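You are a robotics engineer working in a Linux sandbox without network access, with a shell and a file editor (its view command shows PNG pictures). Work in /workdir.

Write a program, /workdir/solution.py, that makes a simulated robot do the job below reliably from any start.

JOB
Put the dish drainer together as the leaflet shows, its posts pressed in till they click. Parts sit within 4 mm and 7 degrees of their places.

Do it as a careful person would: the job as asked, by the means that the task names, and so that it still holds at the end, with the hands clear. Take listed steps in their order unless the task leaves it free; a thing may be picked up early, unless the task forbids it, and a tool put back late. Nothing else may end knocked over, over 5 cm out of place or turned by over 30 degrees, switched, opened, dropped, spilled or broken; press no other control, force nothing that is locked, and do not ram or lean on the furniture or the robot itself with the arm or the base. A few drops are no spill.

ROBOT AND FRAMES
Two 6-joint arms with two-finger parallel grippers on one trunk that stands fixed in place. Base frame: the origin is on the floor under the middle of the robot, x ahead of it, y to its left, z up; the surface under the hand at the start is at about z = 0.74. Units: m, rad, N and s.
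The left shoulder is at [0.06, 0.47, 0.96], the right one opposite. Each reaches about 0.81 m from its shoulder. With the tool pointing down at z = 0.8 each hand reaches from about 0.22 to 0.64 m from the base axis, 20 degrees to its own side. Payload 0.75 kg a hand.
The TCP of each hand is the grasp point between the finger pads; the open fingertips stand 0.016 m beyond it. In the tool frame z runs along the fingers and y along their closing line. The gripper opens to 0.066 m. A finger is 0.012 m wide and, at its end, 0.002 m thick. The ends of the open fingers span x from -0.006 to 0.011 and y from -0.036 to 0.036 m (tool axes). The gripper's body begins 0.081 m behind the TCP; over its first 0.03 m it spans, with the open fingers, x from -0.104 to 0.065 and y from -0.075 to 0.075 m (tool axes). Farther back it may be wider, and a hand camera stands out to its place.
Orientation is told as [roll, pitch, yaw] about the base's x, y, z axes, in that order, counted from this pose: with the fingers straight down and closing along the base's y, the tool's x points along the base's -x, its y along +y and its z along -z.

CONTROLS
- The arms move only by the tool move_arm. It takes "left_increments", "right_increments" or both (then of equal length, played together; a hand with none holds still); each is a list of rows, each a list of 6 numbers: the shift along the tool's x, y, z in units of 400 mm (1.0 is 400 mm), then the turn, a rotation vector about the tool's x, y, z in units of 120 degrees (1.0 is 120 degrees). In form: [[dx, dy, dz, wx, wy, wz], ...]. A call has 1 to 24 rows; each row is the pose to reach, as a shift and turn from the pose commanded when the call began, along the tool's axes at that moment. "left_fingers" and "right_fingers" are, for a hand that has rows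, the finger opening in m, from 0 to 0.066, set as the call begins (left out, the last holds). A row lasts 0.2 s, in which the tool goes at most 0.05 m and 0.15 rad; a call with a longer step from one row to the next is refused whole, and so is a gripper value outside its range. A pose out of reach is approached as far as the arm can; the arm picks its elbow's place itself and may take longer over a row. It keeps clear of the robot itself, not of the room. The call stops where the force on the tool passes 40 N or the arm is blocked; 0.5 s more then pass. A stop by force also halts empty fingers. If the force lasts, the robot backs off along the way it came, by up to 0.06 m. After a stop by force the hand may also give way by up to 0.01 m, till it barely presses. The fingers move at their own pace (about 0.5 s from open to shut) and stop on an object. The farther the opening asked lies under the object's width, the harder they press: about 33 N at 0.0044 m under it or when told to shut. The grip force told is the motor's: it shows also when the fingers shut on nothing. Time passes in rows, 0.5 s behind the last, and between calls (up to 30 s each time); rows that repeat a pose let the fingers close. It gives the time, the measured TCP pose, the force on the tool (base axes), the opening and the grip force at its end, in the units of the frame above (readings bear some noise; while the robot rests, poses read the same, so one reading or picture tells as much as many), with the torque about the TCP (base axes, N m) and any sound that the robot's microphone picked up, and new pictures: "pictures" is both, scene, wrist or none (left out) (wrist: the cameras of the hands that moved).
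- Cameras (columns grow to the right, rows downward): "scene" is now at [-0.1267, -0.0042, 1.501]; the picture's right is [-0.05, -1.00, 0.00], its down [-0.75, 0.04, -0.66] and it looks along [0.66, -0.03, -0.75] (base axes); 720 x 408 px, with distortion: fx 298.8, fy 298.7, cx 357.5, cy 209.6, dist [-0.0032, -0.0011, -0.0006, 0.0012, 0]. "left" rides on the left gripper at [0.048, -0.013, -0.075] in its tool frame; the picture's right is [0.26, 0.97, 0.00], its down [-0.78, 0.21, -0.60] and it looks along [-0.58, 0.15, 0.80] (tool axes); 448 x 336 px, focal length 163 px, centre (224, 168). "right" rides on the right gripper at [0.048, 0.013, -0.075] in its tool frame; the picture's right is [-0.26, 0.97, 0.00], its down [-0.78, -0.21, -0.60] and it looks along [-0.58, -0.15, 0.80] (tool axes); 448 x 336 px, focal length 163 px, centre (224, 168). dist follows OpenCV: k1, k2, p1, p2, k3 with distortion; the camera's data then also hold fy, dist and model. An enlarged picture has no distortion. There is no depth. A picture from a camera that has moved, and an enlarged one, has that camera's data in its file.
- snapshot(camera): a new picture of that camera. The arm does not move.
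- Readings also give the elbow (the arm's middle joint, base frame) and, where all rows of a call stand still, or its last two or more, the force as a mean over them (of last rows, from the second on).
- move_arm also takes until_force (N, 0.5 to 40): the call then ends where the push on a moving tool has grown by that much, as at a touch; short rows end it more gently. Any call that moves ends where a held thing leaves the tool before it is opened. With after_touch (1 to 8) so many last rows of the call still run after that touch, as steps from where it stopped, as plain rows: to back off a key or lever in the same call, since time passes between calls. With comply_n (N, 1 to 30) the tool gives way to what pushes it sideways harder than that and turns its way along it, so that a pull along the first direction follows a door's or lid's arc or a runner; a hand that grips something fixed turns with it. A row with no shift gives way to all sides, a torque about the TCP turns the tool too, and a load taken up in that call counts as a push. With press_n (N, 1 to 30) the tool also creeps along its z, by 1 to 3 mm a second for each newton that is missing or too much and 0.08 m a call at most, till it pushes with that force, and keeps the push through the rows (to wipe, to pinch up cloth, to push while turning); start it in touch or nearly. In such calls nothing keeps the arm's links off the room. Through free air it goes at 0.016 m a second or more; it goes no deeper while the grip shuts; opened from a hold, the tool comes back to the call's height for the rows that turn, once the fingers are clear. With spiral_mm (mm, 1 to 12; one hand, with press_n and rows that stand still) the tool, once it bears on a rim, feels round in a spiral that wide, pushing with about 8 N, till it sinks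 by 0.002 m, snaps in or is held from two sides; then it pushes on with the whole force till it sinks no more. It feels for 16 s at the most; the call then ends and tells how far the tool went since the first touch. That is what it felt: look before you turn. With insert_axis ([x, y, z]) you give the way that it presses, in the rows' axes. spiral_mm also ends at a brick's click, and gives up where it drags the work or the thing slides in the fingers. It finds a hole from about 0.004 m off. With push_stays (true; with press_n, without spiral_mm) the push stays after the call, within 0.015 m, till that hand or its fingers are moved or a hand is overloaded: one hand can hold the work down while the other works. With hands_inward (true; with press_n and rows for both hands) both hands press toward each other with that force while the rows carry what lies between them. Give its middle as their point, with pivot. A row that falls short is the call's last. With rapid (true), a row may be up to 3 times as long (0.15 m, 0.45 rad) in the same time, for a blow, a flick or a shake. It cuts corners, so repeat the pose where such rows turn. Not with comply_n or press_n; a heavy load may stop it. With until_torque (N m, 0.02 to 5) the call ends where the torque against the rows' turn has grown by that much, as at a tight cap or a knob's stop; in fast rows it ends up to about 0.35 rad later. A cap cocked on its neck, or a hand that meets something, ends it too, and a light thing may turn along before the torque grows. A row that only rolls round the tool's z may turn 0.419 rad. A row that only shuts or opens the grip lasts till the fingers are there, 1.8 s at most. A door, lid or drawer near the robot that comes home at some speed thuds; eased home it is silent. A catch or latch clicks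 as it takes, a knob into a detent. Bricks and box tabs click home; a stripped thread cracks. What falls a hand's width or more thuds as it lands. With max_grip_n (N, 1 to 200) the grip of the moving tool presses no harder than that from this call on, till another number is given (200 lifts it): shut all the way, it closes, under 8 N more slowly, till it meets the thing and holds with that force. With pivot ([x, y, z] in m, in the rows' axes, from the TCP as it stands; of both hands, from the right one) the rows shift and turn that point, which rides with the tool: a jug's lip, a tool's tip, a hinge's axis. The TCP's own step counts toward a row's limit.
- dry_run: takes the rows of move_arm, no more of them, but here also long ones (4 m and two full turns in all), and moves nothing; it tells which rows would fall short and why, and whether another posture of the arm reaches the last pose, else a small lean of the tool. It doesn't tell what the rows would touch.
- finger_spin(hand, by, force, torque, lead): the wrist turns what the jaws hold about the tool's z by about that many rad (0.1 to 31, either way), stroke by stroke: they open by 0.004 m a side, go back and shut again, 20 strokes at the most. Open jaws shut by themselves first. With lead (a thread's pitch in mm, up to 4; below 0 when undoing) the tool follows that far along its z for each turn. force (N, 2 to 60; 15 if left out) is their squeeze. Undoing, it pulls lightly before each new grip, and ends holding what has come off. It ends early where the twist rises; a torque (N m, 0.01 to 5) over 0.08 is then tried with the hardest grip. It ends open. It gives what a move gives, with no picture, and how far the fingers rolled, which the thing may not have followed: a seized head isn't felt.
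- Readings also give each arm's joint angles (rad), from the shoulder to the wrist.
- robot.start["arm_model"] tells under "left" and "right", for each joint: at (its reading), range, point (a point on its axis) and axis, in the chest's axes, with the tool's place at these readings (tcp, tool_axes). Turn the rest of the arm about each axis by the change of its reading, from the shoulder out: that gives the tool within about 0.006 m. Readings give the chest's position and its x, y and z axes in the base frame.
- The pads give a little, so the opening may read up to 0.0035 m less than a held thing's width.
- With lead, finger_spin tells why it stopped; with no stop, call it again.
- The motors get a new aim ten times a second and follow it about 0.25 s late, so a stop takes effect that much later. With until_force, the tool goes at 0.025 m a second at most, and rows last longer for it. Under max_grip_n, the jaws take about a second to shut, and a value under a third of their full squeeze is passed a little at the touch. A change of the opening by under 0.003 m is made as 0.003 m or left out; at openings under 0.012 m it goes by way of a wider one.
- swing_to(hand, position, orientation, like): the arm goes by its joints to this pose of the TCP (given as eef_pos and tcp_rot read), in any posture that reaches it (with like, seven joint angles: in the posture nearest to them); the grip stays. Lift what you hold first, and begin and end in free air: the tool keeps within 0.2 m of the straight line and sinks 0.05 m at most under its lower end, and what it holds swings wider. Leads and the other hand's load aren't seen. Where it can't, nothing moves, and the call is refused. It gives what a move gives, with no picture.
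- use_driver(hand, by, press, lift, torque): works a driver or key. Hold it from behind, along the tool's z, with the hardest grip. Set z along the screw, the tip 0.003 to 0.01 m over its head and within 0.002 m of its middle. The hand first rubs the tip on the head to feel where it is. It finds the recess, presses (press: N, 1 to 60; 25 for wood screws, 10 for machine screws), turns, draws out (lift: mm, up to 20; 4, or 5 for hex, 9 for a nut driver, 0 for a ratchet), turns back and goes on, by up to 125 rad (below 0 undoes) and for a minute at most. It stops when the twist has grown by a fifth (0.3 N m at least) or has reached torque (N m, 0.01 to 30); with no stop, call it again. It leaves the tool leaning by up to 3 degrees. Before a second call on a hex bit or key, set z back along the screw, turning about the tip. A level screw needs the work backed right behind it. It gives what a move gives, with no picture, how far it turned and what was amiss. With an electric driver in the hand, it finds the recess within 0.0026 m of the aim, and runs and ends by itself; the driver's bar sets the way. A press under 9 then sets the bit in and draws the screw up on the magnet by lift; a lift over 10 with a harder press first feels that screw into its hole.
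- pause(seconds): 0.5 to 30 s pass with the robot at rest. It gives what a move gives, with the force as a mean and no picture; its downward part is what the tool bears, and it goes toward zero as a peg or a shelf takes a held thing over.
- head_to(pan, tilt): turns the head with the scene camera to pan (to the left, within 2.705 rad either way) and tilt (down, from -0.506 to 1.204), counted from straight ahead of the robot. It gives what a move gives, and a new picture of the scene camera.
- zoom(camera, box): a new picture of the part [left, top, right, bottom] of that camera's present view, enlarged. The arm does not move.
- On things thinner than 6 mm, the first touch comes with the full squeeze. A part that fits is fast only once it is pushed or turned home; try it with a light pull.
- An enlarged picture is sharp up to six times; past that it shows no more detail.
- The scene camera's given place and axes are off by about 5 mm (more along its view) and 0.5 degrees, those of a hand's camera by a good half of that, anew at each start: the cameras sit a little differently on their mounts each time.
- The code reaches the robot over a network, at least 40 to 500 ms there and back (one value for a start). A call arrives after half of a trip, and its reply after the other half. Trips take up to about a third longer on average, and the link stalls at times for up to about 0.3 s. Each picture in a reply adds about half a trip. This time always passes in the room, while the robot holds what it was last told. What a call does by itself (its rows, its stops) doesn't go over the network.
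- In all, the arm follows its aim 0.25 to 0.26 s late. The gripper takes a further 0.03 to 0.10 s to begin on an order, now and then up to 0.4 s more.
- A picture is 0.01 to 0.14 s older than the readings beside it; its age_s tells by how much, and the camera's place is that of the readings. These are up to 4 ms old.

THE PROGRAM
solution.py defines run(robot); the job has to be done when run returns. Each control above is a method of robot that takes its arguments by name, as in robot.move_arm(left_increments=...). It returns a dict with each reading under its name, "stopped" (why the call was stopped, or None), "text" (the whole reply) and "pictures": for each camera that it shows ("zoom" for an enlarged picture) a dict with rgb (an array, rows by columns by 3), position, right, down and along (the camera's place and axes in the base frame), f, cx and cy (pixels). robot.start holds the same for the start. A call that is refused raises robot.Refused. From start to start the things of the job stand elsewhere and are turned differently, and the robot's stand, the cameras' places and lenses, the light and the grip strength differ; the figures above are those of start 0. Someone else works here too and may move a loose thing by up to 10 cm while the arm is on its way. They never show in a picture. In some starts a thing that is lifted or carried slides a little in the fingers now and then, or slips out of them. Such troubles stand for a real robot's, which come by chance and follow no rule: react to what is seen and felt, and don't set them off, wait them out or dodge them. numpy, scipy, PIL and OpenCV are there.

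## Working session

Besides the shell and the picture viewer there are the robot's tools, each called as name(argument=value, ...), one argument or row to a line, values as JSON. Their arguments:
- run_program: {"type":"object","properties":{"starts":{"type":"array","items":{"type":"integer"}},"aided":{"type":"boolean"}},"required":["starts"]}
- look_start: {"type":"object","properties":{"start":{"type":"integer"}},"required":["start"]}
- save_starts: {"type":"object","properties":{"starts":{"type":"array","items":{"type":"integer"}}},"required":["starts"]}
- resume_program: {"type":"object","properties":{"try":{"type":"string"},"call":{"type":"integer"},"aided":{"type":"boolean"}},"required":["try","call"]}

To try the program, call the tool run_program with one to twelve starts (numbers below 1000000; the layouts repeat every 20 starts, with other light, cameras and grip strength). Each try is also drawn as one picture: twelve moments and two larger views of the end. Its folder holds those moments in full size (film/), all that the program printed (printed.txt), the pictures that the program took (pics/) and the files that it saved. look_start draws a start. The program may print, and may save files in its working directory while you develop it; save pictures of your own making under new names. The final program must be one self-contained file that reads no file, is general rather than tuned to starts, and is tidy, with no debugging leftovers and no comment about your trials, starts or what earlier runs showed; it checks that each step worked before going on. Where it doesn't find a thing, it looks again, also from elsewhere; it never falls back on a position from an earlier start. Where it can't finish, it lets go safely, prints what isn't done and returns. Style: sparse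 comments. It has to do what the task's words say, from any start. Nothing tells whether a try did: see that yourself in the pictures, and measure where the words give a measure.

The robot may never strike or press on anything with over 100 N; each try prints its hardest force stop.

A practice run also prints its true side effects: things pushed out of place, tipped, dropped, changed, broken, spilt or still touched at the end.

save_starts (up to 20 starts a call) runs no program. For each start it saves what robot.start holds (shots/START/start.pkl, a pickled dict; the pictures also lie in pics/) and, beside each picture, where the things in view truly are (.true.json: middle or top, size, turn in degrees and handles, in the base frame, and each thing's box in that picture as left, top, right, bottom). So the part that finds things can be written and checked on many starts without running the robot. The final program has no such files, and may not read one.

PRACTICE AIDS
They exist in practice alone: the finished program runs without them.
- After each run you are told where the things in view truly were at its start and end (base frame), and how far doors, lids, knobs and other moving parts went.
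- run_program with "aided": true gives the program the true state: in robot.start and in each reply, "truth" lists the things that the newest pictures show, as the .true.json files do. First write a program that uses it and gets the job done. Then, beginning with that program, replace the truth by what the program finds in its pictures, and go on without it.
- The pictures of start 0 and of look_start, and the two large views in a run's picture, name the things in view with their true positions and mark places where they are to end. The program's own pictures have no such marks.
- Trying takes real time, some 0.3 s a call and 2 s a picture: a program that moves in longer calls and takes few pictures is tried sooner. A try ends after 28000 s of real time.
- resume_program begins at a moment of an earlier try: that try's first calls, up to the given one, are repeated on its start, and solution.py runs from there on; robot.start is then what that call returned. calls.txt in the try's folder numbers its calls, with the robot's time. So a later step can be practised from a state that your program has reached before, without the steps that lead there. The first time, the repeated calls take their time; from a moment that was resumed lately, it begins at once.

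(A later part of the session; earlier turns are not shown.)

```bash
cd /workdir/dev; cat s4_rig.py
```

```text
# ---------------------------------------------------------------- moving and looking

class Thing:
    """Its pose is kept relative to its holder: an arm, another thing, or None for the room."""

    def __init__(self, name, shape):
        self.name, self.shape = name, shape
        self.known = False
        self.holder = self.seat = self.grasp = None

    def chain(self):
        links = [self]
        while links[-1].holder:
            links.append(links[-1].holder)
        return links


class Rig:
    """The robot's calls, and what its pictures tell about where things are."""

    def __init__(self, robot):
        self.robot = robot
        self.belief = Belief()
        self.belief.put("scene", np.zeros(6), spread_of(7, 0.6))
        self.arms = {side: Arm(side, robot.start, self.belief) for side in ("left", "right")}
        self.scene = View(robot.start["pictures"]["scene"])
        self.things = []
        self.clicks = 0

    def take(self, reply):
        for arm in self.arms.values():
            arm.read(reply)
        self.clicks += "click" in reply["text"]
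        return reply

    def send(self, poses, hold=0, width=None, **options):
        """Commands each arm in `poses` through its list; returns why the motion stopped, if it did."""
        total = max(map(len, poses.values())) + hold
        for first in range(0, total, 24):
            call = dict(options)
            for arm, P in poses.items():
                P = (P + P[-1:] * total)[first:min(first + 24, total)]
                steps = [untwist(inv(arm.command) @ T) / np.repeat([0.4, 120 * DEG], 3) for T in P]
                call[arm.name + "_increments"] = np.round(steps, 7).tolist()
                if width is not None and first == 0:
                    call[arm.name + "_fingers"] = float(np.clip(width, 0, 0.066))
                arm.command = P[-1]
            reply = self.take(self.robot.move_arm(**call))
            for arm in self.arms.values():
                if reply["stopped"] and arm in poses:
                    arm.command = arm.reading
                arm.lead = arm.chain.inverse(arm.command)[0] - arm.q
            if reply["stopped"]:
                return reply["stopped"]
        return None

    def follow(self, arm, path, **options):
        """Takes the arm through a list of joint angles."""
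        before = arm.q
        stopped = self.send({arm: arm.rows(path)}, hold=1, **options)
        self.belief.loosen(arm.name, np.r_[[2e-4] * 6, [0.3 * MM] * 3, np.zeros(6)] * np.sqrt(norm(arm.q - before)))
        return stopped

    @staticmethod
    def eased(n):
        t = np.arange(1, n + 1) / n
        return t * t * (3 - 2 * t)

    def joint_line(self, arm, q0, q1, pace=0.028):
        x = gap(arm.chain.forward(q0), arm.chain.forward(q1))
        n = int(max(norm(x[:3]) / pace, norm(x[3:]) / 0.09, np.abs(q1 - q0).max() / 0.1)) + 2
        return [q0 + (q1 - q0) * t for t in self.eased(n)]

    def nudge(self, arm, step, hold=0, **options):
        """Adds a step to the joint commands, so that what a joint lags behind is kept."""
        lead = arm.taken_up(step)
        x = gap(arm.reading, arm.chain.forward(arm.q + step))
        n = 2 + int(max(norm(x[:3]) / 0.005, norm(x[3:]) / 0.03))
        poses = [arm.command]
        for t in np.arange(1, n + 1) / n:
            poses += arm.bridge(poses[-1], arm.chain.forward(arm.q + lead + t * step))
        return self.send({arm: poses[1:]}, hold, **options)

    def glide(self, arm, T, point=np.zeros(3), stride=0.015, within=0.003):
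        """Takes the tool's `point` straight to its place in T, step by step; True once it is there."""
        way = arm.miss(T, point)[:3]
        for _ in range(int(norm(way) / stride) + 5):
            miss = arm.miss(T, point)
            if norm(miss[:3] * (1, 1, 0.7)) < within and norm(miss[3:]) < 7 * within:
                return True
            ahead = miss[:3] @ unit(way)
            wish = 0.7 * miss
            wish[:3] += unit(way) * (np.clip(0.9 * ahead, -stride, stride) - 0.7 * ahead)
            if self.nudge(arm, arm.step_for(wish, point)) or -arm.force @ unit(way) > 14:
                note("  glide blocked", arm.force)  # DEV
                break
        return False

    def push(self, arm, point, force):
        """Adds to the commands what makes the tool's `point` push with `force` more."""
        step = arm.slope(point)[:3].T @ force / arm.STIFFNESS
        return self.send({arm: arm.bridge(arm.command, arm.chain.forward(arm.q + arm.lead + step))}, hold=2)

    def relax(self, arm):
        self.follow(arm, [arm.q])

    def grip(self, arm, width, rows=4, **options):
        return self.send({arm: [arm.command]}, hold=rows, width=width, **options)

    def put(self, thing, T, sigma, holder=None):
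        """Sets the thing's pose in the room, and what it rides on."""
        thing.holder, thing.known = holder, True
        self.belief.put(thing.name, inv(self.where(holder)) @ T, sigma)

    def where(self, thing, values=None):
        values = values or self.belief.value
        if thing is None:
            return np.eye(4)
        if isinstance(thing, Arm):
            return thing.true(thing.q, values)
        return self.where(thing.holder, values) @ values[thing.name]

    def eye(self, camera, values=None):
        values = values or self.belief.value
        if camera == "scene":
            return nudged(self.scene.told, values["scene"])
        arm = self.arms[camera]
        return arm.true(arm.q, values) @ arm.lens(values)

    def view(self, camera, picture):
        view = View(picture)
        view.camera, view.pose = camera, self.eye(camera)
        return view

    def zoom(self, camera, points, margin=0.02, most=5.5):
        """An enlarged picture that holds the world points, as far as the camera sees them."""
        whole = self.scene if camera == "scene" else self.arms[camera].whole
        P = apply(inv(self.eye(camera)), points)
        size = np.array([whole.w, whole.h], float)
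        uv, pad = whole.pixels(P), margin * whole.f / np.maximum(P[:, 2:], 0.05)
        lo, hi = np.clip((uv - pad).min(0), 0, size), np.clip((uv + pad).max(0), 0, size)
        share = min(max(((hi - lo) / size).max(), 1 / most), 0.95)
        middle = np.clip((lo + hi) / 2, share * size / 2, size - share * size / 2)
        window = np.r_[middle - share * size / 2, middle + share * size / 2]
        return self.view(camera, self.robot.zoom(camera=camera, box=window.round(1).tolist())["pictures"]["zoom"])

    def robot_solids(self, camera):
        solids = []
        for side, arm in self.arms.items():
            solids += placed(arm.pose, Gripper.fingers(arm.width) + (Gripper.body if side != camera else []))
            elbow, wrist, _ = arm.chain.links(arm.q)
            solids.append(rod(elbow, wrist, 0.035))
        return solids

    def blockers(self, view, but):
        solids = self.robot_solids(view.camera)
        for other in self.things:
            if other.known and other not in but:
                solids += placed(self.where(other), other.shape.solids)
        return placed(inv(self.eye(view.camera)), solids)

    def prior(self, view, thing):
        """The thing in the camera's frame, its slope by the state, and the noise beside the state."""
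        camera = view.camera
        if thing.holder and thing.holder.name == camera:
            def pose(values):
                return inv(thing.holder.lens(values)) @ values[thing.name]
            shake = spread_of(0.05, 0.02)
        else:
            def pose(values):
                return inv(self.eye(camera, values)) @ self.where(thing, values)
            shake = spread_of(0.1, 0.005) if camera == "scene" else spread_of(0.2, 0.08)
        T, H = self.belief.jacobian(pose, {camera} | {link.name for link in thing.chain()})
        lever = np.eye(6)
        lever[:3, 3:] = np.cross(T[:3, 3], np.eye(3))
        noise = lever @ np.diag(shake ** 2) @ lever.T + np.diag(spread_of((0.2, 0.2, 0.2 + 1.5 * norm(T[:3, 3])), 0.12) ** 2)
        return T, H, noise

    def match(self, views, thing, slack=None, tries=1500):
        """Fits the thing to the views, starting from the belief widened by `slack`; `accept` takes the result in."""
        priors = [self.prior(view, thing) for view in views]
        H = np.vstack([p[1] for p in priors])
        slack = np.zeros((6, 6)) if slack is None else slack
        own = H[:, self.belief.index[thing.name]]
        S = H @ self.belief.cov @ H.T + own @ slack @ own.T + block_diag(*[p[2] for p in priors])
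        root = np.linalg.cholesky(S)
        sights = [Sight(view, thing.shape.visible, lambda x, T=p[0], L=root[6 * k:6 * k + 6]: nudged(T, L @ x), self.blockers(view, [thing]))
                  for k, (view, p) in enumerate(zip(views, priors))]
        fit = Fit(sights, np.ones(len(root))).find(tries)

        def accept():
            self.belief.loosen(thing.name, slack)
            self.belief.absorb(H, root, fit)
        fit.accept = accept
        return fit

    def play(self, thing, shift_mm, turn_deg, point=None):
        """A covariance for a thing that shifts and turns about `point`, by amounts along its own axes."""
        R = self.belief.value[thing.name][:3, :3]
        L = block_diag(R, R)
        L[:3, 3:] = np.cross(R.T, -R @ (thing.shape.middle if point is None else point)).T
        return L @ np.diag(spread_of(shift_mm, turn_deg) ** 2) @ L.T

    def observe(self, views, thing, *slacks):
        """Updates the thing from the views, allowing it ever more play till it fits well."""
        best = None
        for k, slack in enumerate(slacks or [None]):
            fit = self.match(views, thing, slack, 1500 * (k + 1))
            note("  see", thing.name, [v.camera for v in views], k, fit)  # DEV
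            if fit.count > 20 and fit.support > (best.support + 0.03 if best else thing.shape.trust):
                best = fit
                if fit.support > thing.shape.trust + 0.14:
                    break
        if best:
            best.accept()
        return best is not None

    def calibrate_fingers(self, arm):
        view = self.zoom(arm.name, apply(arm.pose, mm((0, -45, 0), (0, 45, 0), (0, 0, 16))), 0.012)
        T, H = self.belief.jacobian(lambda values: inv(arm.lens(values)), [arm.name])
        root = np.linalg.cholesky(H @ self.belief.cov @ H.T + np.diag(spread_of(0.3, 0.3) ** 2))
        edges = Gripper.edges(arm.width)
        fit = Fit([Sight(view, lambda eye: edges, lambda x: nudged(T, root @ x))], np.ones(6)).find(3000)
        note("  fingers", arm.name, fit)  # DEV
        if fit.support > 0.7:
            self.belief.absorb(H, root, fit)
        return fit.support > 0.7
```

```bash
cd /workdir/dev; cat s5_plan.py s6_find.py
```

```text
# ---------------------------------------------------------------- planning

class Trouble(Exception):
    pass


class Seat:
    """A place in a host; a part rises by `depth` mm before it is free of it."""

    def __init__(self, host, x, y, z, depth):
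        self.host, self.pose, self.depth = host, frame(mm(x, y, z)), depth * MM


BACK = 0.05


class Room:
    """What a hand and its load have to keep clear of, as things stand."""

    def __init__(self, rig, arm, but=()):
        clouds, self.flats = [], list(rig.keep_out) + [np.array([[0, -a.out, 0, a.wall]]) for a in rig.arms.values()]
        for thing in rig.things:
            if thing.known and thing not in but and thing.holder is not arm:
                T = rig.where(thing)
                clouds.append(apply(T, thing.shape.cloud))
                self.flats += placed(T, thing.shape.flats)
        clouds += [apply(other.pose, Gripper.cloud(other.width)) for other in rig.arms.values() if arm and other is not arm]
        self.cloud = np.vstack(clouds + [np.zeros((0, 3))])

    def around(self, p, radius):
        return self.cloud[norm(self.cloud - p) < radius]

    def floor(self, P):
        return min(P[:, 2].min() - TABLE, distance(P, self.flats))

    def clearance(self, T, width, load=None, cloud=None):
        """`load` is a shape and its pose in the tool's frame."""
        P = apply(inv(T), self.cloud if cloud is None else cloud)
        least = min(Gripper.distance(P, width), self.floor(apply(T, Gripper.outline(width))))
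        if load:
            shape, held = load
            P = apply(inv(held), P)
            least = min(least, distance(P[norm(P - shape.middle) < 0.11], [shape.envelope]), self.floor(apply(T @ held, shape.hull)))
        return least


def crowding(clearance):
    return np.inf if clearance < 1.5 * MM else (max(9 * MM - clearance, 0) / (4 * MM)) ** 2


class Access:
    """What it costs each arm to hold a shape at a pose, by grasp and by turn of the shape's symmetry."""

    def __init__(self, rig, thing, pose, rise, grasps=None):
        self.grasps = grasps or thing.shape.grasps
        self.holds = np.array([thing.shape.turns @ g.pose for g in self.grasps])
        self.tools = pose @ self.holds
        self.lift = rise * pose[:3, 2]
        self.room = Room(rig, None, [thing])
        self.near = self.room.around(pose[:3, 3], 0.3)
        self.own = thing.shape.cloud
        self.reach = {}
        for arm in rig.arms.values():
            stops = [self.tools, self.tools @ frame(-BACK * EZ), frame(self.lift) @ self.tools]
            self.reach[arm] = np.max([arm.comfort(T)[1] for T in stops], 0)
        self.fit = np.full(self.tools.shape[:2], np.nan)

    def check(self, f, s):
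        g, T = self.grasps[f], self.tools[f, s]
        stops = ((T, g.opening), (along(T, -BACK / 2), g.opening), (along(T, -BACK), g.opening), (frame(self.lift) @ T, g.width))
        cost = 0.0
        for tool, width in stops:
            cost = max(cost, crowding(self.room.clearance(tool, width, cloud=self.near)))
            if np.isinf(cost):
                break
        self.fit[f, s] = cost

    def cost(self, arm):
        """Hopeful where the room has not been checked yet."""
        return self.reach[arm] + np.nan_to_num(self.fit, nan=0.0, posinf=np.inf)

    def checked(self, f, s):
        if not np.isnan(self.fit[f, s]):
            return True
        self.check(f, s)
        return False


class Planner(Rig):
    keep_out = ()
    PARK = (0.32, 0.46, 1.02)

    def other(self, arm):
        return next(a for a in self.arms.values() if a is not arm)

    def load(self, arm):
        return next(((t.shape, self.belief.value[t.name]) for t in self.things if t.holder is arm), None)

    def rating(self, arm, shape):
        """The grasps' own costs, raised where the hand's camera would not see the part's feet."""
        if not hasattr(arm, "ratings"):
            arm.ratings = {}
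        if shape not in arm.ratings:
            costs = []
            for g in shape.grasps:
                P = apply(inv(g.pose), shape.feet)
                seen = arm.whole.inside(arm.whole.pixels(apply(inv(arm.mount), P)), 8) & ~hidden(arm.mount[:3, 3], P, Gripper.fingers(g.width))
                fits = Gripper.distance(apply(inv(g.pose), shape.cloud), g.opening) > 3 * MM
                costs.append(g.cost + 1.2 * (1 - seen.mean()) + 1.5 * (not seen.any()) if fits else np.inf)
            arm.ratings[shape] = np.array(costs)
        return arm.ratings[shape]

    def direct(self, arm, shape, source, target):
        """The cheapest grasp that serves at both ends: (cost, grasp index, turn at the source)."""
        own = self.rating(arm, shape)
        while True:
            a, b = source.cost(arm), target.cost(arm)
            total = own + 0.6 * a.min(1) + b.min(1)
            f = total.argmin()
            if np.isinf(total[f]) or (source.checked(f, a[f].argmin()) and target.checked(f, b[f].argmin())):
                return total[f], f, a[f].argmin()

    def shortlist(self, arm, access, own, weight):
        """Each grasp's cost at its best turn, and that turn, with the room checked for all that matter."""
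        while True:
            c = access.cost(arm)
            total, turn = own + weight * c.min(1), c.argmin(1)
            worth = [f for f in np.argsort(total)[:40] if total[f] < total.min() + 6]
            if all([access.checked(f, turn[f]) for f in worth]):
                return [(total[f], f, turn[f]) for f in worth]

    def meetings(self, shape):
        centre = [(x, y, z) for x in (0.3, 0.38) for y in (-0.08, 0.0, 0.08) for z in (0.96,)]
        return np.array([flat(*c, yaw) @ frame(-shape.middle) for c in centre for yaw in np.arange(0, 2 * np.pi, np.pi / 6)])

    def relay(self, giver, shape, gives, target):
        """The cheapest hand-over among `gives` = [(cost, grasp, hold)]: (cost, which, meeting pose, taker's grasp, turn)."""
        taker = self.other(giver)
        takes = [(cost, f, s) for cost, f, _ in self.shortlist(taker, target, self.rating(taker, shape), 1.0) for s in range(shape.folds)]
        if not gives or not takes:
            return (np.inf,) * 5
        meet = self.meetings(shape)[:, None]
        A, B = np.array([hold for _, _, hold in gives]), np.array([target.holds[f, s] for _, f, s in takes])
        a = [c for c, _, _ in gives] + 0.5 * np.maximum(giver.comfort(meet @ A)[1], giver.comfort(meet @ A @ frame(-BACK * EZ))[1])
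        b = [c for c, _, _ in takes] + 0.5 * np.maximum(taker.comfort(meet @ B)[1], taker.comfort(meet @ B @ frame(-BACK * EZ))[1])
        best, at = np.full((len(A), len(B)), np.inf), np.zeros((len(A), len(B)), int)
        for m in range(len(meet)):
            total = a[m][:, None] + b[m]
            best, at = np.minimum(total, best), np.where(total < best, m, at)
        for *p, r in Gripper.core:
            for *q, t in Gripper.core:
                best[norm(apply_each(A, p)[:, None] - apply_each(B, q)) < r + t + 8 * MM] = np.inf
        found = (np.inf,) * 5
        clouds = [Gripper.cloud(g.opening) for _, g, _ in gives]
        for k in np.argsort(best, axis=None)[:3000]:
            i, j = np.unravel_index(k, best.shape)
            if best[i, j] >= found[0]:
                break
            _, f, s = takes[j]
            room = min(Gripper.distance(apply(inv(along(B[j], -u)) @ along(A[i], -v), clouds[i]), shape.grasps[f].opening)
                       for u, v in ((0, 0), (BACK / 2, 0), (0, BACK / 2)))
            cost = best[i, j] + crowding(room - 5 * MM)
            if cost < found[0]:
                found = cost, i, meet[at[i, j], 0], f, s
        return found

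    def lifted(self, arm, q, height, load):
        """Joints that put the hand and its load above `height`, drawn in as far as the reach needs."""
        T = arm.true(q)
        low = apply(T, Gripper.outline(arm.width))[:, 2].min()
        if load:
            low = min(low, apply(T @ load[1], load[0].hull)[:, 2].min())
        if low >= height:
            return q
        T = raised(T, height - low)
        inward = unit((arm.chain.shoulder - T[:3, 3]) * (1, 1, 0))
        for k in range(30):
            q, far = arm.joints(frame(0.005 * k * inward) @ T)
            if far < 0.59:
                break
        return q

    def route(self, arm, goal, width, margin):
        """Joint waypoints to `goal` by the lowest way that is clear."""
        room, load = Room(self, arm), self.load(arm)
        ends = [(arm.true(q)[:3, 3], room.clearance(arm.true(q), width, load)) for q in (arm.q, goal)]
        best = None
        for height in TABLE + np.array([0, 0.05, 0.07, 0.09, 0.11, 0.13, 0.15, 0.18, 0.22]):
            stops = [arm.q, self.lifted(arm, arm.q, height, load), self.lifted(arm, goal, height, load), goal]
            short = 0.0
            for q0, q1 in zip(stops, stops[1:]):
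                for q in self.joint_line(arm, q0, q1, 0.02) if q0 is not q1 else []:
                    T = arm.true(q)
                    need = min([margin] + [c - 1.5 * MM + 0.2 * norm(T[:2, 3] - p[:2]) for p, c in ends])
                    short = max(short, need - room.clearance(T, width, load))
            if best is None or short < max(best[0] - MM, 1e-9):
                best = short, stops
            if short <= 0:
                break
        note("  route", arm.name, "h %.2f short %.1f" % (height, best[0] / MM))  # DEV
        if best[0] > 0.6 * margin:
            raise Trouble("there is no clear way for the %s hand" % arm.name)
        return best[1]

    def travel(self, arm, T, width=None, margin=0.022):
        stops = self.route(arm, arm.joints(T)[0], max(arm.width, width or 0), margin)
        path = [q for q0, q1 in zip(stops, stops[1:]) if q0 is not q1 for q in self.joint_line(arm, q0, q1)]
        stopped = self.follow(arm, path, width=width)
        if stopped:
            raise Trouble("the %s hand was stopped on its way" % arm.name)

    def parking(self, arm):
        return frame(np.array(self.PARK) * (1, arm.out, 1), DOWN)

    def aimed(self, arm, eye, target):
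        """The easiest pose that has the hand's camera at `eye`, looking past the fingers at `target`."""
        ray, way = unit(np.array([-0.12, 0, 1])), unit(target - eye)
        R = Rotation.align_vectors([way], [ray])[0].as_matrix()
        poses = np.array([frame(eye, rot(a * way) @ R) @ frame(-arm.mount[:3, 3]) for a in np.arange(12) * np.pi / 6])
        q, cost = arm.comfort(poses)
        cost = cost + 0.3 * q[:, 5] ** 2
        return poses[cost.argmin()] if np.isfinite(cost.min()) else None

    def go(self, arm, T):
        if norm(arm.pose[:3, 3] - T[:3, 3]) > 0.04 or norm(gap(arm.pose, T)[3:]) > 0.15:
            self.travel(arm, T)


# ---------------------------------------------------------------- finding things

def moved_edges(T, E):
    return np.c_[apply(T, E[:, :3]), E[:, 3:6] @ T[:3, :3].T, E[:, 6:9] @ T[:3, :3].T, E[:, 9:]]


def on_table(P):
    return (P[..., 0] > 0.17) & (P[..., 0] < 0.8) & (np.abs(P[..., 1]) < 0.66)


def scan(view, edges, shape, rests, keep):
    """The places on the table where a shape's edges meet most of the picture's."""
    radius = norm(shape.hull - shape.middle).max()
    centre = view.on_level((view.w / 2, view.h / 2), TABLE)[0]
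    per_metre = view.f / norm(centre - view.pose[:3, 3])
    spread = min((4, 8, 16), key=lambda s: abs(np.log(s / per_metre / max(0.006, 0.07 * radius))))
    grid = np.mgrid[0:view.w:0.7 * spread, 0:view.h:0.7 * spread].reshape(2, -1).T
    back, found = inv(view.pose), []
    for rest, period in rests:
        middle = apply(rest, shape.middle)
        places = view.on_level(grid, middle[2])
        places = places[on_table(places) & (view.rays(grid)[:, 2] < -0.2)]
        if not len(places):
            continue
        at = places.mean(0)
        shifts = ((places - at) @ back[:3, :3].T).astype(np.float32)
        for yaw in np.linspace(0, period, int(period * radius * per_metre / spread / 1.3) + 1, endpoint=False):
            T = flat(*at, yaw) @ frame(-middle) @ rest
            sight = Sight(view, edges, lambda x: back @ T)
            if sight.prepare(None) < 10:
                continue
            rows = slice(None, None, 1 + len(sight.E) // 110)
            P = apply(back @ T, sight.E[rows, :3]).astype(np.float32)
            score = sight.evidence(view.pixels(P + shifts[:, None]), spread, rows) / len(P)
            for _ in range(2):
                k = score.argmax()
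                found.append((score[k], frame(places[k] - at) @ T))
                score[norm(places - places[k]) < 0.025] = -1
    best = []
    for score, T in sorted(found, key=lambda c: -c[0]):
        if len(best) < keep and all(norm(apply(T, shape.hull) - apply(U, shape.hull)).max() > 0.025 for _, U in best):
            best.append((score, T))
    return best


class Finder(Planner):
    def outline(self, thing):
        """The edges of a thing and of what stands in it."""
        members = [(t.shape, self.belief.value[t.name]) for t in self.things if t.holder is thing]
        members.append((thing.shape, np.eye(4)))
        solids = [placed(T, shape.solids) for shape, T in members]

        def edges(eye):
            parts = [moved_edges(T, shape.visible(apply(inv(T), eye))) for shape, T in members]
            return np.vstack([E[~hidden(eye, E[:, :3], sum(solids[:k] + solids[k + 1:], []))] for k, E in enumerate(parts)])
        return edges

    def family(self, thing):
        return [t for t in self.things if thing in t.chain()]

    def overview(self):
        return [self.zoom("scene", [(x, y + s, TABLE) for x in (0.25, 0.72) for s in (-0.25, 0.25)], 0.0) for y in (0.33, 0.0, -0.33)]

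    def candidates(self, thing, views, rests, loose):
        edges, shape, found = self.outline(thing), thing.shape, []
        rough = sorted(((score, T, view) for view in views for score, T in scan(view, edges, shape, rests, 5)), key=lambda c: -c[0])
        for _, T, view in rough[:6]:
            def pose(x, T=T):
                return nudged(T @ frame(shape.middle), x) @ frame(-shape.middle)
            sight = Sight(view, edges, lambda x: inv(view.pose) @ pose(x), self.blockers(view, self.family(thing)))
            fit = Fit([sight], loose).search([8, 4, 2], 2000).refine()
            shown = fit.count / len(edges(apply(inv(pose(fit.x)), view.pose[:3, 3])))
            found.append((fit.support * min(1.0, 0.4 + shown), pose(fit.x)))
            note("  cand", thing.name, "%.2f" % _, found[-1][1][:3, 3], "%.0f" % (yaw_of(found[-1][1]) / DEG), fit)  # DEV
        return sorted(found, key=lambda c: -c[0])

    def locate(self, thing, views):
        """Looks for a thing that stands on the table, and confirms it in a closer picture."""
        shape = thing.shape
        large = bool(shape.floors)
        loose = spread_of((8, 8, 3), (0.5, 0.5, 3)) if large else spread_of((8, 8, 6), (7, 7, 6))
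        rests = [(frame((0, 0, TABLE if large else TABLE + 0.01)), 2 * np.pi / shape.folds)]
        for support, T in self.candidates(thing, views, rests, loose)[:2]:
            if support < 0.7 * shape.trust:
                break
            saved = self.belief.snapshot()
            if large:
                eye = self.eye("scene")[:3, 3]
                p = eye + (T[:3, 3] - eye) * (TABLE - eye[2]) / (T[2, 3] - eye[2])
                self.put(thing, flat(*p, yaw_of(T)), spread_of((15, 15, 0.3), (0.05, 0.05, 2)))
            else:
                self.put(thing, T, spread_of(6, 4))
            if self.observe([self.zoom("scene", apply(self.where(thing), shape.hull))], thing):
                for member in self.family(thing):
                    member.known = True
                return True
            self.belief.restore(saved)
        for member in self.family(thing):
            member.known = False
        return False
```

```bash
cd /workdir/dev; cat s7_job.py d_log.py mk.sh; cat b2.py; cat ed.py; cat nn.py; ls; ls ..
```

```text
# ---------------------------------------------------------------- the job

class Job(Finder):
    def __init__(self, robot):
        super().__init__(robot)
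        self.base = self.add("base", Base())
        self.hoop_board, self.post_board = self.add("hoop board", HoopBoard()), self.add("post board", PostBoard())
        self.dish, self.cup = self.add("sponge dish", Dish()), self.add("cutlery cup", Cup())
        self.hoops = self.stock("hoop", Hoop(), [Seat(self.hoop_board, *p, 10, 26) for p in HoopBoard.HOOPS])
        self.dividers = self.stock("divider", Divider(), [Seat(self.post_board, *p, 10, 17) for p in PostBoard.DIVIDERS])
        self.posts = self.stock("post", Post(), [Seat(self.post_board, *p, 12, 16) for p in PostBoard.POSTS])
        self.steps = [
            (self.hoops, [Seat(self.base, *p, Base.FLOOR, 18) for p in Base.HOOPS]),
            ([self.dish], [Seat(self.base, *Base.PEGS, Base.FLOOR, 12)]),
            ([self.cup], [Seat(self.base, *Base.WELL, Base.FLOOR, 14)]),
            (self.dividers, [Seat(self.cup, 0, y, 3, 77) for y in Cup.SLOTS]),
            (self.posts, [Seat(self.base, *p, 10, 14) for p in Base.POSTS])]

    def add(self, name, shape):
        thing = Thing(name, shape)
        self.belief.put(name, np.eye(4), np.zeros(6))
        self.things.append(thing)
        return thing

    def stock(self, name, shape, seats):
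        parts = [self.add("%s %d" % (name, k + 1), shape) for k in range(len(seats))]
        for part, seat in zip(parts, seats):
            part.holder, part.seat = seat.host, seat
            self.belief.put(part.name, seat.pose, spread_of((0.7, 0.7, 0.3), 1.0))
        return parts

    def survey(self):
        arms = list(self.arms.values())
        self.send({arm: arm.rows(self.joint_line(arm, arm.q, arm.joints(self.parking(arm))[0])) for arm in arms}, width=0.066)
        self.scene = View(self.take(self.robot.head_to(pan=0.0, tilt=0.95))["pictures"]["scene"])
        views = self.overview()
        for thing in (self.base, self.cup, self.post_board, self.dish, self.hoop_board):
            for view in views:
                view.pose = self.eye("scene")
            if not self.locate(thing, views):
                raise Trouble("the %s was not found" % thing.name)
        left = self.arms["left"]
        left.wall = max(left.wall, apply(self.where(self.hoop_board), self.hoop_board.shape.hull)[:, 1].max() + 0.07)
        far = max(apply(self.where(self.base), self.base.shape.hull)[:, 0]) + 0.015
        y = self.where(self.base)[1, 3]
        self.keep_out = [solid([(far + d + 0.42 * z, y + s, TABLE + z) for d in (0, 0.3) for s in (-0.2, 0.35) for z in (0, 0.28)])]

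    def calibrate(self, arm):
        """Learns the arm's joint offsets from pictures of the base taken in different postures."""
        self.calibrate_fingers(arm)
        for k, (yaw, lean, side) in enumerate(((0, 0, 0), (-60, 25, 0), (60, 20, -50), (0, 25, 40))):
            base = self.where(self.base)
            way = base[:3, 3] - arm.chain.shoulder
            out = np.arctan2(way[1], way[0])
            tip = out + side * DEG * arm.out
            R = rot(lean * DEG * np.array([np.sin(tip), -np.cos(tip), 0])) @ rot((out + yaw * DEG * arm.out) * EZ) @ DOWN
            gaze = R @ unit((-0.33, 0, 1))
            height = 0.19 if k == 0 else 0.15
            T = frame(base[:3, 3] + gaze * (height + 0.05) / gaze[2] - R @ arm.mount[:3, 3], R)
            T[2, 3] = TABLE + height
            while np.isinf(arm.comfort(T)[1]) and norm(T[:2, 3] - arm.chain.shoulder[:2]) > 0.3:
                T[:2, 3] -= 0.01 * unit(T[:2, 3] - arm.chain.shoulder[:2])
            while Room(self, arm).clearance(T, 0.066) < 0.035 and T[2, 3] < 1.0:
                T = raised(T, 0.01)
            if np.isfinite(arm.comfort(T)[1]):
                self.travel(arm, T, margin=0.035)
                self.observe([self.zoom(arm.name, apply(base, self.base.shape.hull))], self.base, self.play(self.base, (0.2, 0.2, 0), 0))
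        arm.calibrated = True

    def park(self, arm):
        """Takes the hand aside, to where its camera sees the base from the side."""
        x, y, z = self.where(self.base)[:3, 3]
        T = self.aimed(arm, np.array([min(x - 0.08, 0.38), np.clip(y + arm.out * 0.36, -0.42, 0.42), 1.03]), np.array([x, y, z + 0.03]))
        self.go(arm, self.parking(arm) if T is None else T)

    def views_of(self, arm, near, wide):
        return [self.zoom(arm.name, near, 0.012), self.zoom("scene", wide)]

    def grip_play(self, part, shift_mm, turn_deg):
        """A covariance for a held part that moves about the pads, by amounts along the tool's axes."""
        L = np.eye(6)
        L[:3, 3:] = np.cross(np.eye(3), self.belief.value[part.name][:3, 3] - part.grasp.pad).T
        return L @ np.diag(spread_of(shift_mm, turn_deg) ** 2) @ L.T

    def take_hold(self, arm, part, f, s):
        """Grips the part; returns False, with the hand still open, if it stands elsewhere than planned."""
        shape, grasp = part.shape, part.shape.grasps[f]
        hold, planned = shape.turns[s] @ grasp.pose, self.where(part)
        hover = along(planned @ hold, -BACK)
        self.travel(arm, hover, 0.066 if Room(self, arm).clearance(hover, 0.066) > 0.012 else grasp.opening)
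        host = part.holder if isinstance(part.holder, Thing) else None
        own = apply(planned, shape.hull)
        views = self.views_of(arm, own, np.vstack([own, apply(self.where(host), host.shape.hull)]) if host else own)
        if host and not self.observe(views[1:], host, self.play(host, (0.5, 0.5, 0), (0, 0, 0.2)), self.play(host, (4, 4, 0), (0, 0, 2))):
            raise Trouble("the %s has been moved" % host.name)
        if not self.observe(views, part, self.play(part, 1, 1), self.play(part, 5, 5)):
            raise Trouble("the %s has been moved" % part.name)
        if norm(apply(self.where(part), shape.hull) - own).max() > 0.012:
            return False
        T = self.where(part) @ hold
        self.grip(arm, grasp.opening, 2)
        self.glide(arm, along(T, -0.025), grasp.pad)
        self.glide(arm, T, grasp.pad, 0.009, 0.002)
        miss = arm.miss(T, grasp.pad)
        if norm(miss[:3]) > 5 * MM:
            raise Trouble("the hand did not get to the %s" % part.name)
        self.grip(arm, 0.0, 5)
        note("  grip %.1f" % (arm.width / MM), miss[:3] / MM, miss[3:] / DEG)  # DEV
        giver, pad = part.holder, frame(grasp.pad)
        off = untwist(inv(arm.pose @ pad) @ T @ pad) * (1, 0, 1, 0, 1, 0)
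        self.put(part, arm.pose @ pad @ twist(off) @ inv(hold @ pad), np.zeros(6), arm)
        given, part.grasp = part.grasp, grasp
        self.belief.loosen(part.name, self.grip_play(part, (1.2, 0.5, 1.2), 2.0))
        if isinstance(giver, Arm):
            self.let_go(giver, given)
        return True

    def let_go(self, arm, grasp):
        self.relax(arm)
        self.grip(arm, grasp.opening, 3)
        self.glide(arm, along(arm.pose, -BACK), grasp.pad, 0.02, 0.006)

    def draw_out(self, part, rise):
        arm = part.holder
        self.relax(arm)
        self.glide(arm, frame(rise * self.where(part)[:3, 2]) @ arm.pose, self.foot(part), 0.012, 0.004)
        part.seat = None

    def foot(self, part):
        return self.belief.value[part.name][:3, 3]

    def seat_pose(self, seat):
        return self.where(seat.host) @ seat.pose

    def standing(self, part, seat):
        """How far the part is off its seat: sideways at its foot, in height, and in tilt."""
        D = inv(self.seat_pose(seat)) @ self.where(part)
        ends = part.shape.hull[part.shape.hull[:, 2] < 4 * MM] if part.shape.folds < 4 else np.zeros((1, 3))
        side = min(norm((apply(D, ends) - apply(turn, ends))[:, :2]).max() for turn in part.shape.turns)
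        return side, D[2, 3], tilt_of(D)

    def look_at_seat(self, part, seat):
        host = seat.host
        near = np.vstack([apply(self.where(part), part.shape.hull), apply(self.seat_pose(seat), corners(mm(-45, -55, 15), mm(45, 55, 15)))])
        views = self.views_of(part.holder, near, near) + [self.zoom(self.other(part.holder).name, near)]
        if not self.observe(views, host, self.play(host, (0.5, 0.5, 0.1), (0, 0, 0.2)), self.play(host, (4, 4, 0.1), (0, 0, 1.5))):
            raise Trouble("the %s has been moved" % host.name)
        if not self.observe(views, part, self.grip_play(part, (0.5, 0.2, 0.5), 1.0), self.grip_play(part, (4, 0.5, 4), (5, 8, 5)),
                            self.grip_play(part, (6, 0.5, 6), (12, 20, 8))):
            raise Trouble("the %s is not seen in the hand" % part.name)
        note("  standing", np.array(self.standing(part, seat)) / (MM, MM, DEG))  # DEV

    def tool_for(self, part, seat, turn, height):
        return self.seat_pose(seat) @ frame(height * EZ) @ turn @ inv(self.belief.value[part.name])

    def feed(self, part, seat, turn):
        """Lowers the part onto its seat's mouth, steering its foot; True once it has sunk in."""
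        arm, borne = part.holder, 0
        span = 0.0 if part.shape.folds > 2 else norm(part.shape.feet[:, :2]).max()
        steer = spread_of(0.3, (4, 4, 0.3 * MM / max(span, 0.003) / DEG))
        for k in range(30):
            foot = self.foot(part)
            miss = arm.miss(self.tool_for(part, seat, turn, seat.depth), foot)
            over, off, bears = -miss[2], norm(miss[:2]) + span * abs(miss[5]), arm.force[2] > 4.5
            note("  feed over %.1f off %.1f" % (over / MM, off / MM), miss[:2] / MM, miss[3:] / DEG, arm.force, arm.lead * 1e3)  # DEV
            self.film(part, seat)  # DEV
            if over < -0.0045:
                return True
            borne += bears
            if borne > 9:
                break
            if bears and borne == 3:
                self.look_at_seat(part, seat)
                continue
            step = (1.0 if bears else 0.45) * arm.step_for(miss * (1, 1, 0, 1, 1, 1), foot, steer * (1, 1, 20, 1, 1, 1), (2e-3, 1e-5, 1e-5, 0.02, 0.02, 0.02))
            if not bears and (over < 0 or off < 1.2 * MM + 0.25 * over + 0.1 * MM * k):
                step += arm.step_for(np.r_[-1.5 * MM * EZ, 0, 0, 0], foot)
            if self.nudge(arm, step, 2):
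                break
        return False

    def film(self, part, seat):  # DEV
        pass  # DEV

    def sink(self, part, seat, turn):
        """Lowers the part in its seat till it is borne."""
        arm = part.holder
        self.relax(arm)
        for _ in range(int(seat.depth / 0.005) + 8):
            miss = arm.miss(self.tool_for(part, seat, turn, 0.0), self.foot(part))
            note("  sink h %.1f" % (-miss[2] / MM), miss[:2] / MM, miss[3:] / DEG, arm.force)  # DEV
            if arm.force[2] > (5 if -miss[2] < 0.004 else 9) or miss[2] > 0.004:
                break
            wish = 0.4 * miss
            wish[2] = np.clip(0.6 * miss[2], -0.008, -0.002)
            if self.nudge(arm, arm.step_for(wish, self.foot(part)), 2):
                break

    def press(self, part, seat):
        """Pushes the held post down till it clicks."""
        arm, clicks = part.holder, self.clicks
        for _ in range(10):
            if self.clicks > clicks or norm(arm.force) > 33 or self.push(arm, self.foot(part), -4 * EZ):
                break
            note("  press", np.array(self.standing(part, seat)) / (MM, MM, DEG), arm.force, arm.lead * 1e3)  # DEV
        return self.clicks > clicks

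    def insert(self, part, seat, turn):
        arm = part.holder
        self.travel(arm, self.tool_for(part, seat, turn, seat.depth + 0.018))
        for attempt in range(6):
            self.look_at_seat(part, seat)
            self.glide(arm, self.tool_for(part, seat, turn, seat.depth + 0.008), self.foot(part), 0.008, 0.002)
            if self.feed(part, seat, turn):
                self.look_at_seat(part, seat)
                side, height, tilt = self.standing(part, seat)
                if side < 0.004 and height < seat.depth - 0.003 and tilt < 7 * DEG:
                    break
            self.relax(arm)
            self.glide(arm, raised(arm.pose, 0.014), self.foot(part))
        else:
            raise Trouble("the %s does not go in" % part.name)
        self.sink(part, seat, turn)
        if part in self.posts:
            part.clicked = self.press(part, seat)
        self.put(part, self.where(part), spread_of(1.2, 1.5), seat.host)
        part.seat = seat
        self.let_go(arm, part.grasp)
        own = apply(self.where(part), part.shape.hull)
        self.observe(self.views_of(arm, own, own), part, self.play(part, 1, 1), self.play(part, 4, 4))
        note("PLACED", part.name, attempt, np.array(self.standing(part, seat)) / (MM, MM, DEG))  # DEV

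    def gives(self, arm, part, source):
        shape = part.shape
        return [(cost, shape.grasps[f], source.holds[f, s], f, s) for cost, f, s in self.shortlist(arm, source, self.rating(arm, shape), 0.6)]

    def fetch(self, part, seat):
        """Picks the part up with the hand and grasp that suit its way to the seat."""
        shape = part.shape
        rise = part.seat.depth + 0.012 if part.seat else 0.03
        source = Access(self, part, self.where(part), rise)
        target = Access(self, part, self.seat_pose(seat), seat.depth + 0.018)
        options = [self.direct(arm, shape, source, target) + (arm,) for arm in self.arms.values()]
        if min(o[0] for o in options) > 2.5:
            for arm in self.arms.values():
                gives = self.gives(arm, part, source)
                cost, which = self.relay(arm, shape, [g[:3] for g in gives], target)[:2]
                if np.isfinite(cost):
                    options.append((cost + 1.5, *gives[which][3:], arm))
        cost, f, s, arm = min(options, key=lambda o: o[0])
        note("FETCH", part.name, arm.name, np.array([o[0] for o in options]), "lean %.0f" % (np.arccos(-shape.grasps[f].pose[2, 2]) / DEG), shape.grasps[f].pose[:3, 3] / MM)  # DEV
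        if np.isinf(cost):
            raise Trouble("no hand can bring the %s to its place" % part.name)
        self.park(self.other(arm))
        if not hasattr(arm, "calibrated"):
            return self.calibrate(arm)
        if self.take_hold(arm, part, f, s):
            self.draw_out(part, rise)

    def deliver(self, part, seat):
        """Puts the held part into the seat, or hands it to the other hand if that does better."""
        arm, shape = part.holder, part.shape
        grasp = copy.copy(part.grasp)
        grasp.pose = inv(self.belief.value[part.name])
        mine = Access(self, part, self.seat_pose(seat), seat.depth + 0.018, [grasp])
        own = self.rating(arm, shape)[shape.grasps.index(part.grasp)]
        cost, _, s = (self.shortlist(arm, mine, np.array([own]), 1.0) or [(np.inf, 0, 0)])[0]
        if cost > 2.5 + own:
            target = Access(self, part, self.seat_pose(seat), seat.depth + 0.018)
            passed, _, meeting, f, turn = self.relay(arm, shape, [(own, grasp, grasp.pose)], target)
            note("DELIVER", cost, passed)  # DEV
            if passed + 1.5 < cost:
                taker = self.other(arm)
                self.travel(arm, meeting @ grasp.pose)
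                if self.take_hold(taker, part, f, turn):
                    self.park(arm)
                return
        if np.isinf(cost):
            raise Trouble("the %s cannot be brought to its place" % part.name)
        self.insert(part, seat, shape.turns[s])

    def assemble(self):
        if not self.base.known:
            self.survey()
            for arm in self.arms.values():
                self.calibrate(arm)
                self.park(arm)
        for parts, seats in self.steps:
            parts = sorted(parts, key=lambda p: norm(self.where(p)[:3, 3] - self.where(self.base)[:3, 3]))
            shoulders = np.array([arm.chain.shoulder for arm in self.arms.values()])
            if parts[0] in self.hoops:
                shoulders = shoulders[[norm(shoulders - self.where(self.hoop_board)[:3, 3]).argmin()]]
            seats = sorted(seats, key=lambda s: -norm(shoulders - self.seat_pose(s)[:3, 3]).min())
            seats = [s for s in seats if not any(p.seat is s for p in parts)]
            parts = [p for p in parts if not (p.seat and p.seat.host in (self.base, self.cup))]
            for part, seat in zip(parts, seats):
                checkpoint(self)  # DEV
                for _ in range(6):
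                    if part.seat is seat:
                        break
                    (self.deliver if isinstance(part.holder, Arm) else self.fetch)(part, seat)
        for arm in self.arms.values():
            self.park(arm)


def run(robot):
    Job(robot).assemble()


import pickle,time,traceback
np.set_printoptions(precision=2,suppress=True,linewidth=200)
NOTES=[]
def note(*a):
    t=' '.join('s%.2f n%d x%.1f'%(x.support,x.count,norm(x.x/np.where(x.sigma>0,x.sigma,1))) if isinstance(x,Fit) else str(x) for x in a)
    NOTES.append('%4d %s'%(len(LOG.log)-1+OFFSET if LOG else 0,t))
    if not t.startswith(' ') and not t.startswith('FETCH') and not t.startswith('DELI') or not LOG: print(NOTES[-1])
LOG=None
class Logged:
    def __init__(s,r): s.r=r; s.start=r.start; s.Refused=r.Refused; s.log=[('start',{},r.start,None)]; s.rig=None; s.truth=r.start.get('truth')
    def __getattr__(s,name):
        def f(**k):
            st=(dict(s.rig.belief.value),{t.name:(t.holder and t.holder.name,t.known) for t in s.rig.things})
            r=getattr(s.r,name)(**k)
            if r.get('truth') and r.get('pictures'): s.truth=r['truth']
            s.log.append((name,k,r,st))
            odd=[l for l in r['text'].split('\n') if name=='move_arm' and not l.startswith(('left','right','clock','chest','head','stops so far','hardest press','stopped in'))]
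            if odd or r.get('stopped'): note(' TEXT',r.get('stopped'),odd)
            return r
        return f
    def save(s):
        pickle.dump(s.log,open('log.pkl','wb')); open('notes.txt','w').write('\n'.join(NOTES)+'\n')
def main(job): job.assemble()
import io,types
class _P(pickle.Pickler):
    def persistent_id(s,o):
        if isinstance(o,type) and globals().get(o.__name__) is o and o.__module__==Job.__module__: return ('c',o.__name__)
        if o is LOG: return ('log',)
        if isinstance(o,View): o.cache={}
class _U(pickle.Unpickler):
    def persistent_load(s,p): return LOG if p[0]=='log' else globals()[p[1]]
def checkpoint(job):
    if LOG: _P(open('state_%d.pkl'%(len(LOG.log)-1+OFFSET),'wb')).dump(job)
OFFSET=0; RESUME=None
def run(robot):
    global LOG,OFFSET
    LOG=Logged(robot); t=time.process_time()
    try:
        if RESUME:
            import glob
            job=_U(open(glob.glob('/workdir/runs/%s*/state_%d.pkl'%RESUME)[0],'rb')).load(); OFFSET=RESUME[1]
        else: job=Job(LOG)
        LOG.rig=job; main(job)
    except Exception: note('ERROR',' | '.join(l.strip() for l in traceback.format_exc().split('\n') if l.startswith('  File') or not l.startswith(' '))[-300:])
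    finally: note('cpu %.0f calls %d'%(time.process_time()-t,len(LOG.log))); LOG.save()
cd /workdir/dev; cat s1_core.py s2_models.py s3_belief.py s4_rig.py s5_plan.py s6_find.py s7_job.py d_log.py $1 > ../solution.py; python -m pyflakes ../solution.py 2>/dev/null | head; python -c "import ast;ast.parse(open('/workdir/solution.py').read())"
# offline planner check from true layouts
from off import *
import json
import off
def setup(n):
    st=pickle.load(open(f'/workdir/shots/{n}/start.pkl','rb')); j=Job(Fake(st))
    tr={}
    for f in glob.glob(f'/workdir/shots/{n}/pics/*.true.json'):
        d=json.load(open(f)); d=d if isinstance(d,list) else d.get('things',d.get('truth'))
        for t in d: tr[(t['name'],tuple(t['centre']))]=t
    N=lambda s:[t for t in tr.values() if s in t['name']]
    z=np.zeros(6)
    j.put(j.base,tp(N('drainer')[0]),z); j.put(j.cup,tp(N('cutlery')[0]),z); j.put(j.dish,tp(N('sponge')[0]),z)
    h=N('plate hoop'); c=np.mean([t['centre'] for t in h],0); j.put(j.hoop_board,flat(c[0],c[1],.74,h[0]['yaw']*DEG),z)
    d=N('divider'); c=np.mean([t['centre'] for t in d],0); j.put(j.post_board,flat(c[0],c[1],.74,d[0]['yaw']*DEG)@frame(mm(88,47,0)),z)
    for t in j.things: t.known=True
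    for a in j.arms.values(): a.q=a.joints(frame(np.array(j.PARK)*(1,a.out,1),DOWN))[0]
    j.arms['left'].wall=max(.595,apply(j.where(j.hoop_board),j.hoop_board.shape.hull)[:,1].max()+.07)
    for a in j.arms.values(): a.calibrated=True
    far = max(apply(j.where(j.base), j.base.shape.hull)[:, 0]) + 0.015; y = j.where(j.base)[1, 3]
    j.keep_out = [solid([(far + d + 0.42 * z, y + s, TABLE + z) for d in (0, 0.3) for s in (-0.2, 0.35) for z in (0, 0.28)])]
    return j
out=[]
def lean(g): return np.arccos(-g.pose[2,2])/DEG
class J(Job):
    def survey(s): pass
    def calibrate(s,a): a.calibrated=True
    def follow(s,arm,path,**k):
        arm.q=path[-1]
        if k.get('width') is not None: arm.width=k['width']
    def take_hold(s,arm,part,f,k):
        g=part.shape.grasps[f]; hold=part.shape.turns[k]@g.pose; T=s.where(part)@hold
        s.travel(arm,along(T,-BACK),g.opening); arm.q=arm.joints(T)[0]; arm.width=g.width
        giver=part.holder; s.put(part,s.where(part),np.zeros(6),arm); given,part.grasp=part.grasp,g
        out.append(('>' if isinstance(giver,Arm) else ' '+part.name[0]+':')+arm.name[0].upper()+'%.0f'%lean(g)+('w' if g.width<.004 and part in(s.cup,s.dish) else ''))
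        if isinstance(giver,Arm): s.let_go(giver,given)
        return True
    def glide(s,arm,T,*a): arm.q=arm.joints(T)[0]; return True
    def grip(s,arm,w,rows=0): arm.width=w
    def insert(s,part,seat,turn):
        arm=part.holder; tool=lambda h:s.seat_pose(seat)@frame(h*EZ)@turn@inv(s.belief.value[part.name])
        s.travel(arm,tool(seat.depth+.018)); arm.q=arm.joints(tool(0))[0]
        s.put(part,s.where(part),np.zeros(6),seat.host); part.seat=seat; s.let_go(arm,part.grasp)
def quiet(*a): NOTES.append(' '.join(map(str,a)))
off.note=quiet
if __name__=='__main__':
  for n in map(int,sys.argv[1:]):
    j=setup(n); j.__class__=J; out.clear(); t=time.time()
    try: j.assemble()
    except Trouble as e: out.append(' !!'+str(e))
    print(n,''.join(out),'%.0fs'%(time.time()-t),flush=True)
  if len(sys.argv)==2: print('\n'.join(NOTES))
def sub(f,a,b):
    f='/workdir/dev/'+f; s=open(f).read(); assert s.count(a)==1,(f,a,s.count(a)); open(f,'w').write(s.replace(a,b))
def between(f,a,b,new):
    f='/workdir/dev/'+f; s=open(f).read(); i=s.index(a); j=s.index(b,i) if b else len(s); open(f,'w').write(s[:i]+new+s[j:])
import sys,re,glob
lo=int(sys.argv[2]) if len(sys.argv)>2 else 0; hi=int(sys.argv[3]) if len(sys.argv)>3 else 10**9
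for l in open(glob.glob('/workdir/runs/%s*/notes.txt'%sys.argv[1])[0]):
    m=re.match(r'\s*(\d+) ',l)
    if m and not lo<=int(m.group(1))<=hi or ' route ' in l and 'short 0.0' in l: continue
    l=re.sub(r'\[[^\]\[a-z]*\]',lambda m:'['+' '.join('%.1f'%float(x) for x in m.group(0)[1:-1].split())+']' if ',' not in m.group(0) and ':' not in m.group(0) and ' cand ' not in l else m.group(0),l)
    print(re.sub(r' +',' ',l).strip().replace("'",""))
a1.py
a10.py
a2.py
a3.py
a4.py
a5.py
a6.py
a7.py
a8.py
a9.py
b1.py
b2.py
b3.py
c1.py
c2.py
c3.py
c4.py
c5.py
c6.py
c7.py
cal1.pkl
d_log.py
e1.py
e2.py
e3.py
e4.py
ed.py
h1.py
kin0.py
m0.py
mk.sh
nn.py
off.py
old
s1_core.py
s2_models.py
s3_belief.py
s4_rig.py
s5_plan.py
s6_find.py
s7_job.py
t1.py
t2.py
t3.py
t4.py
t5.py
t6.py
t7.py
t8.py
t9.py
u.py
v1.py
v2.py
v3.py
w1.py
x1.py
x2.py
x3.py
x4.py
x5.py
x6.py
x_lib.py
dev
pics
runs
shots
solution.py
start0
```

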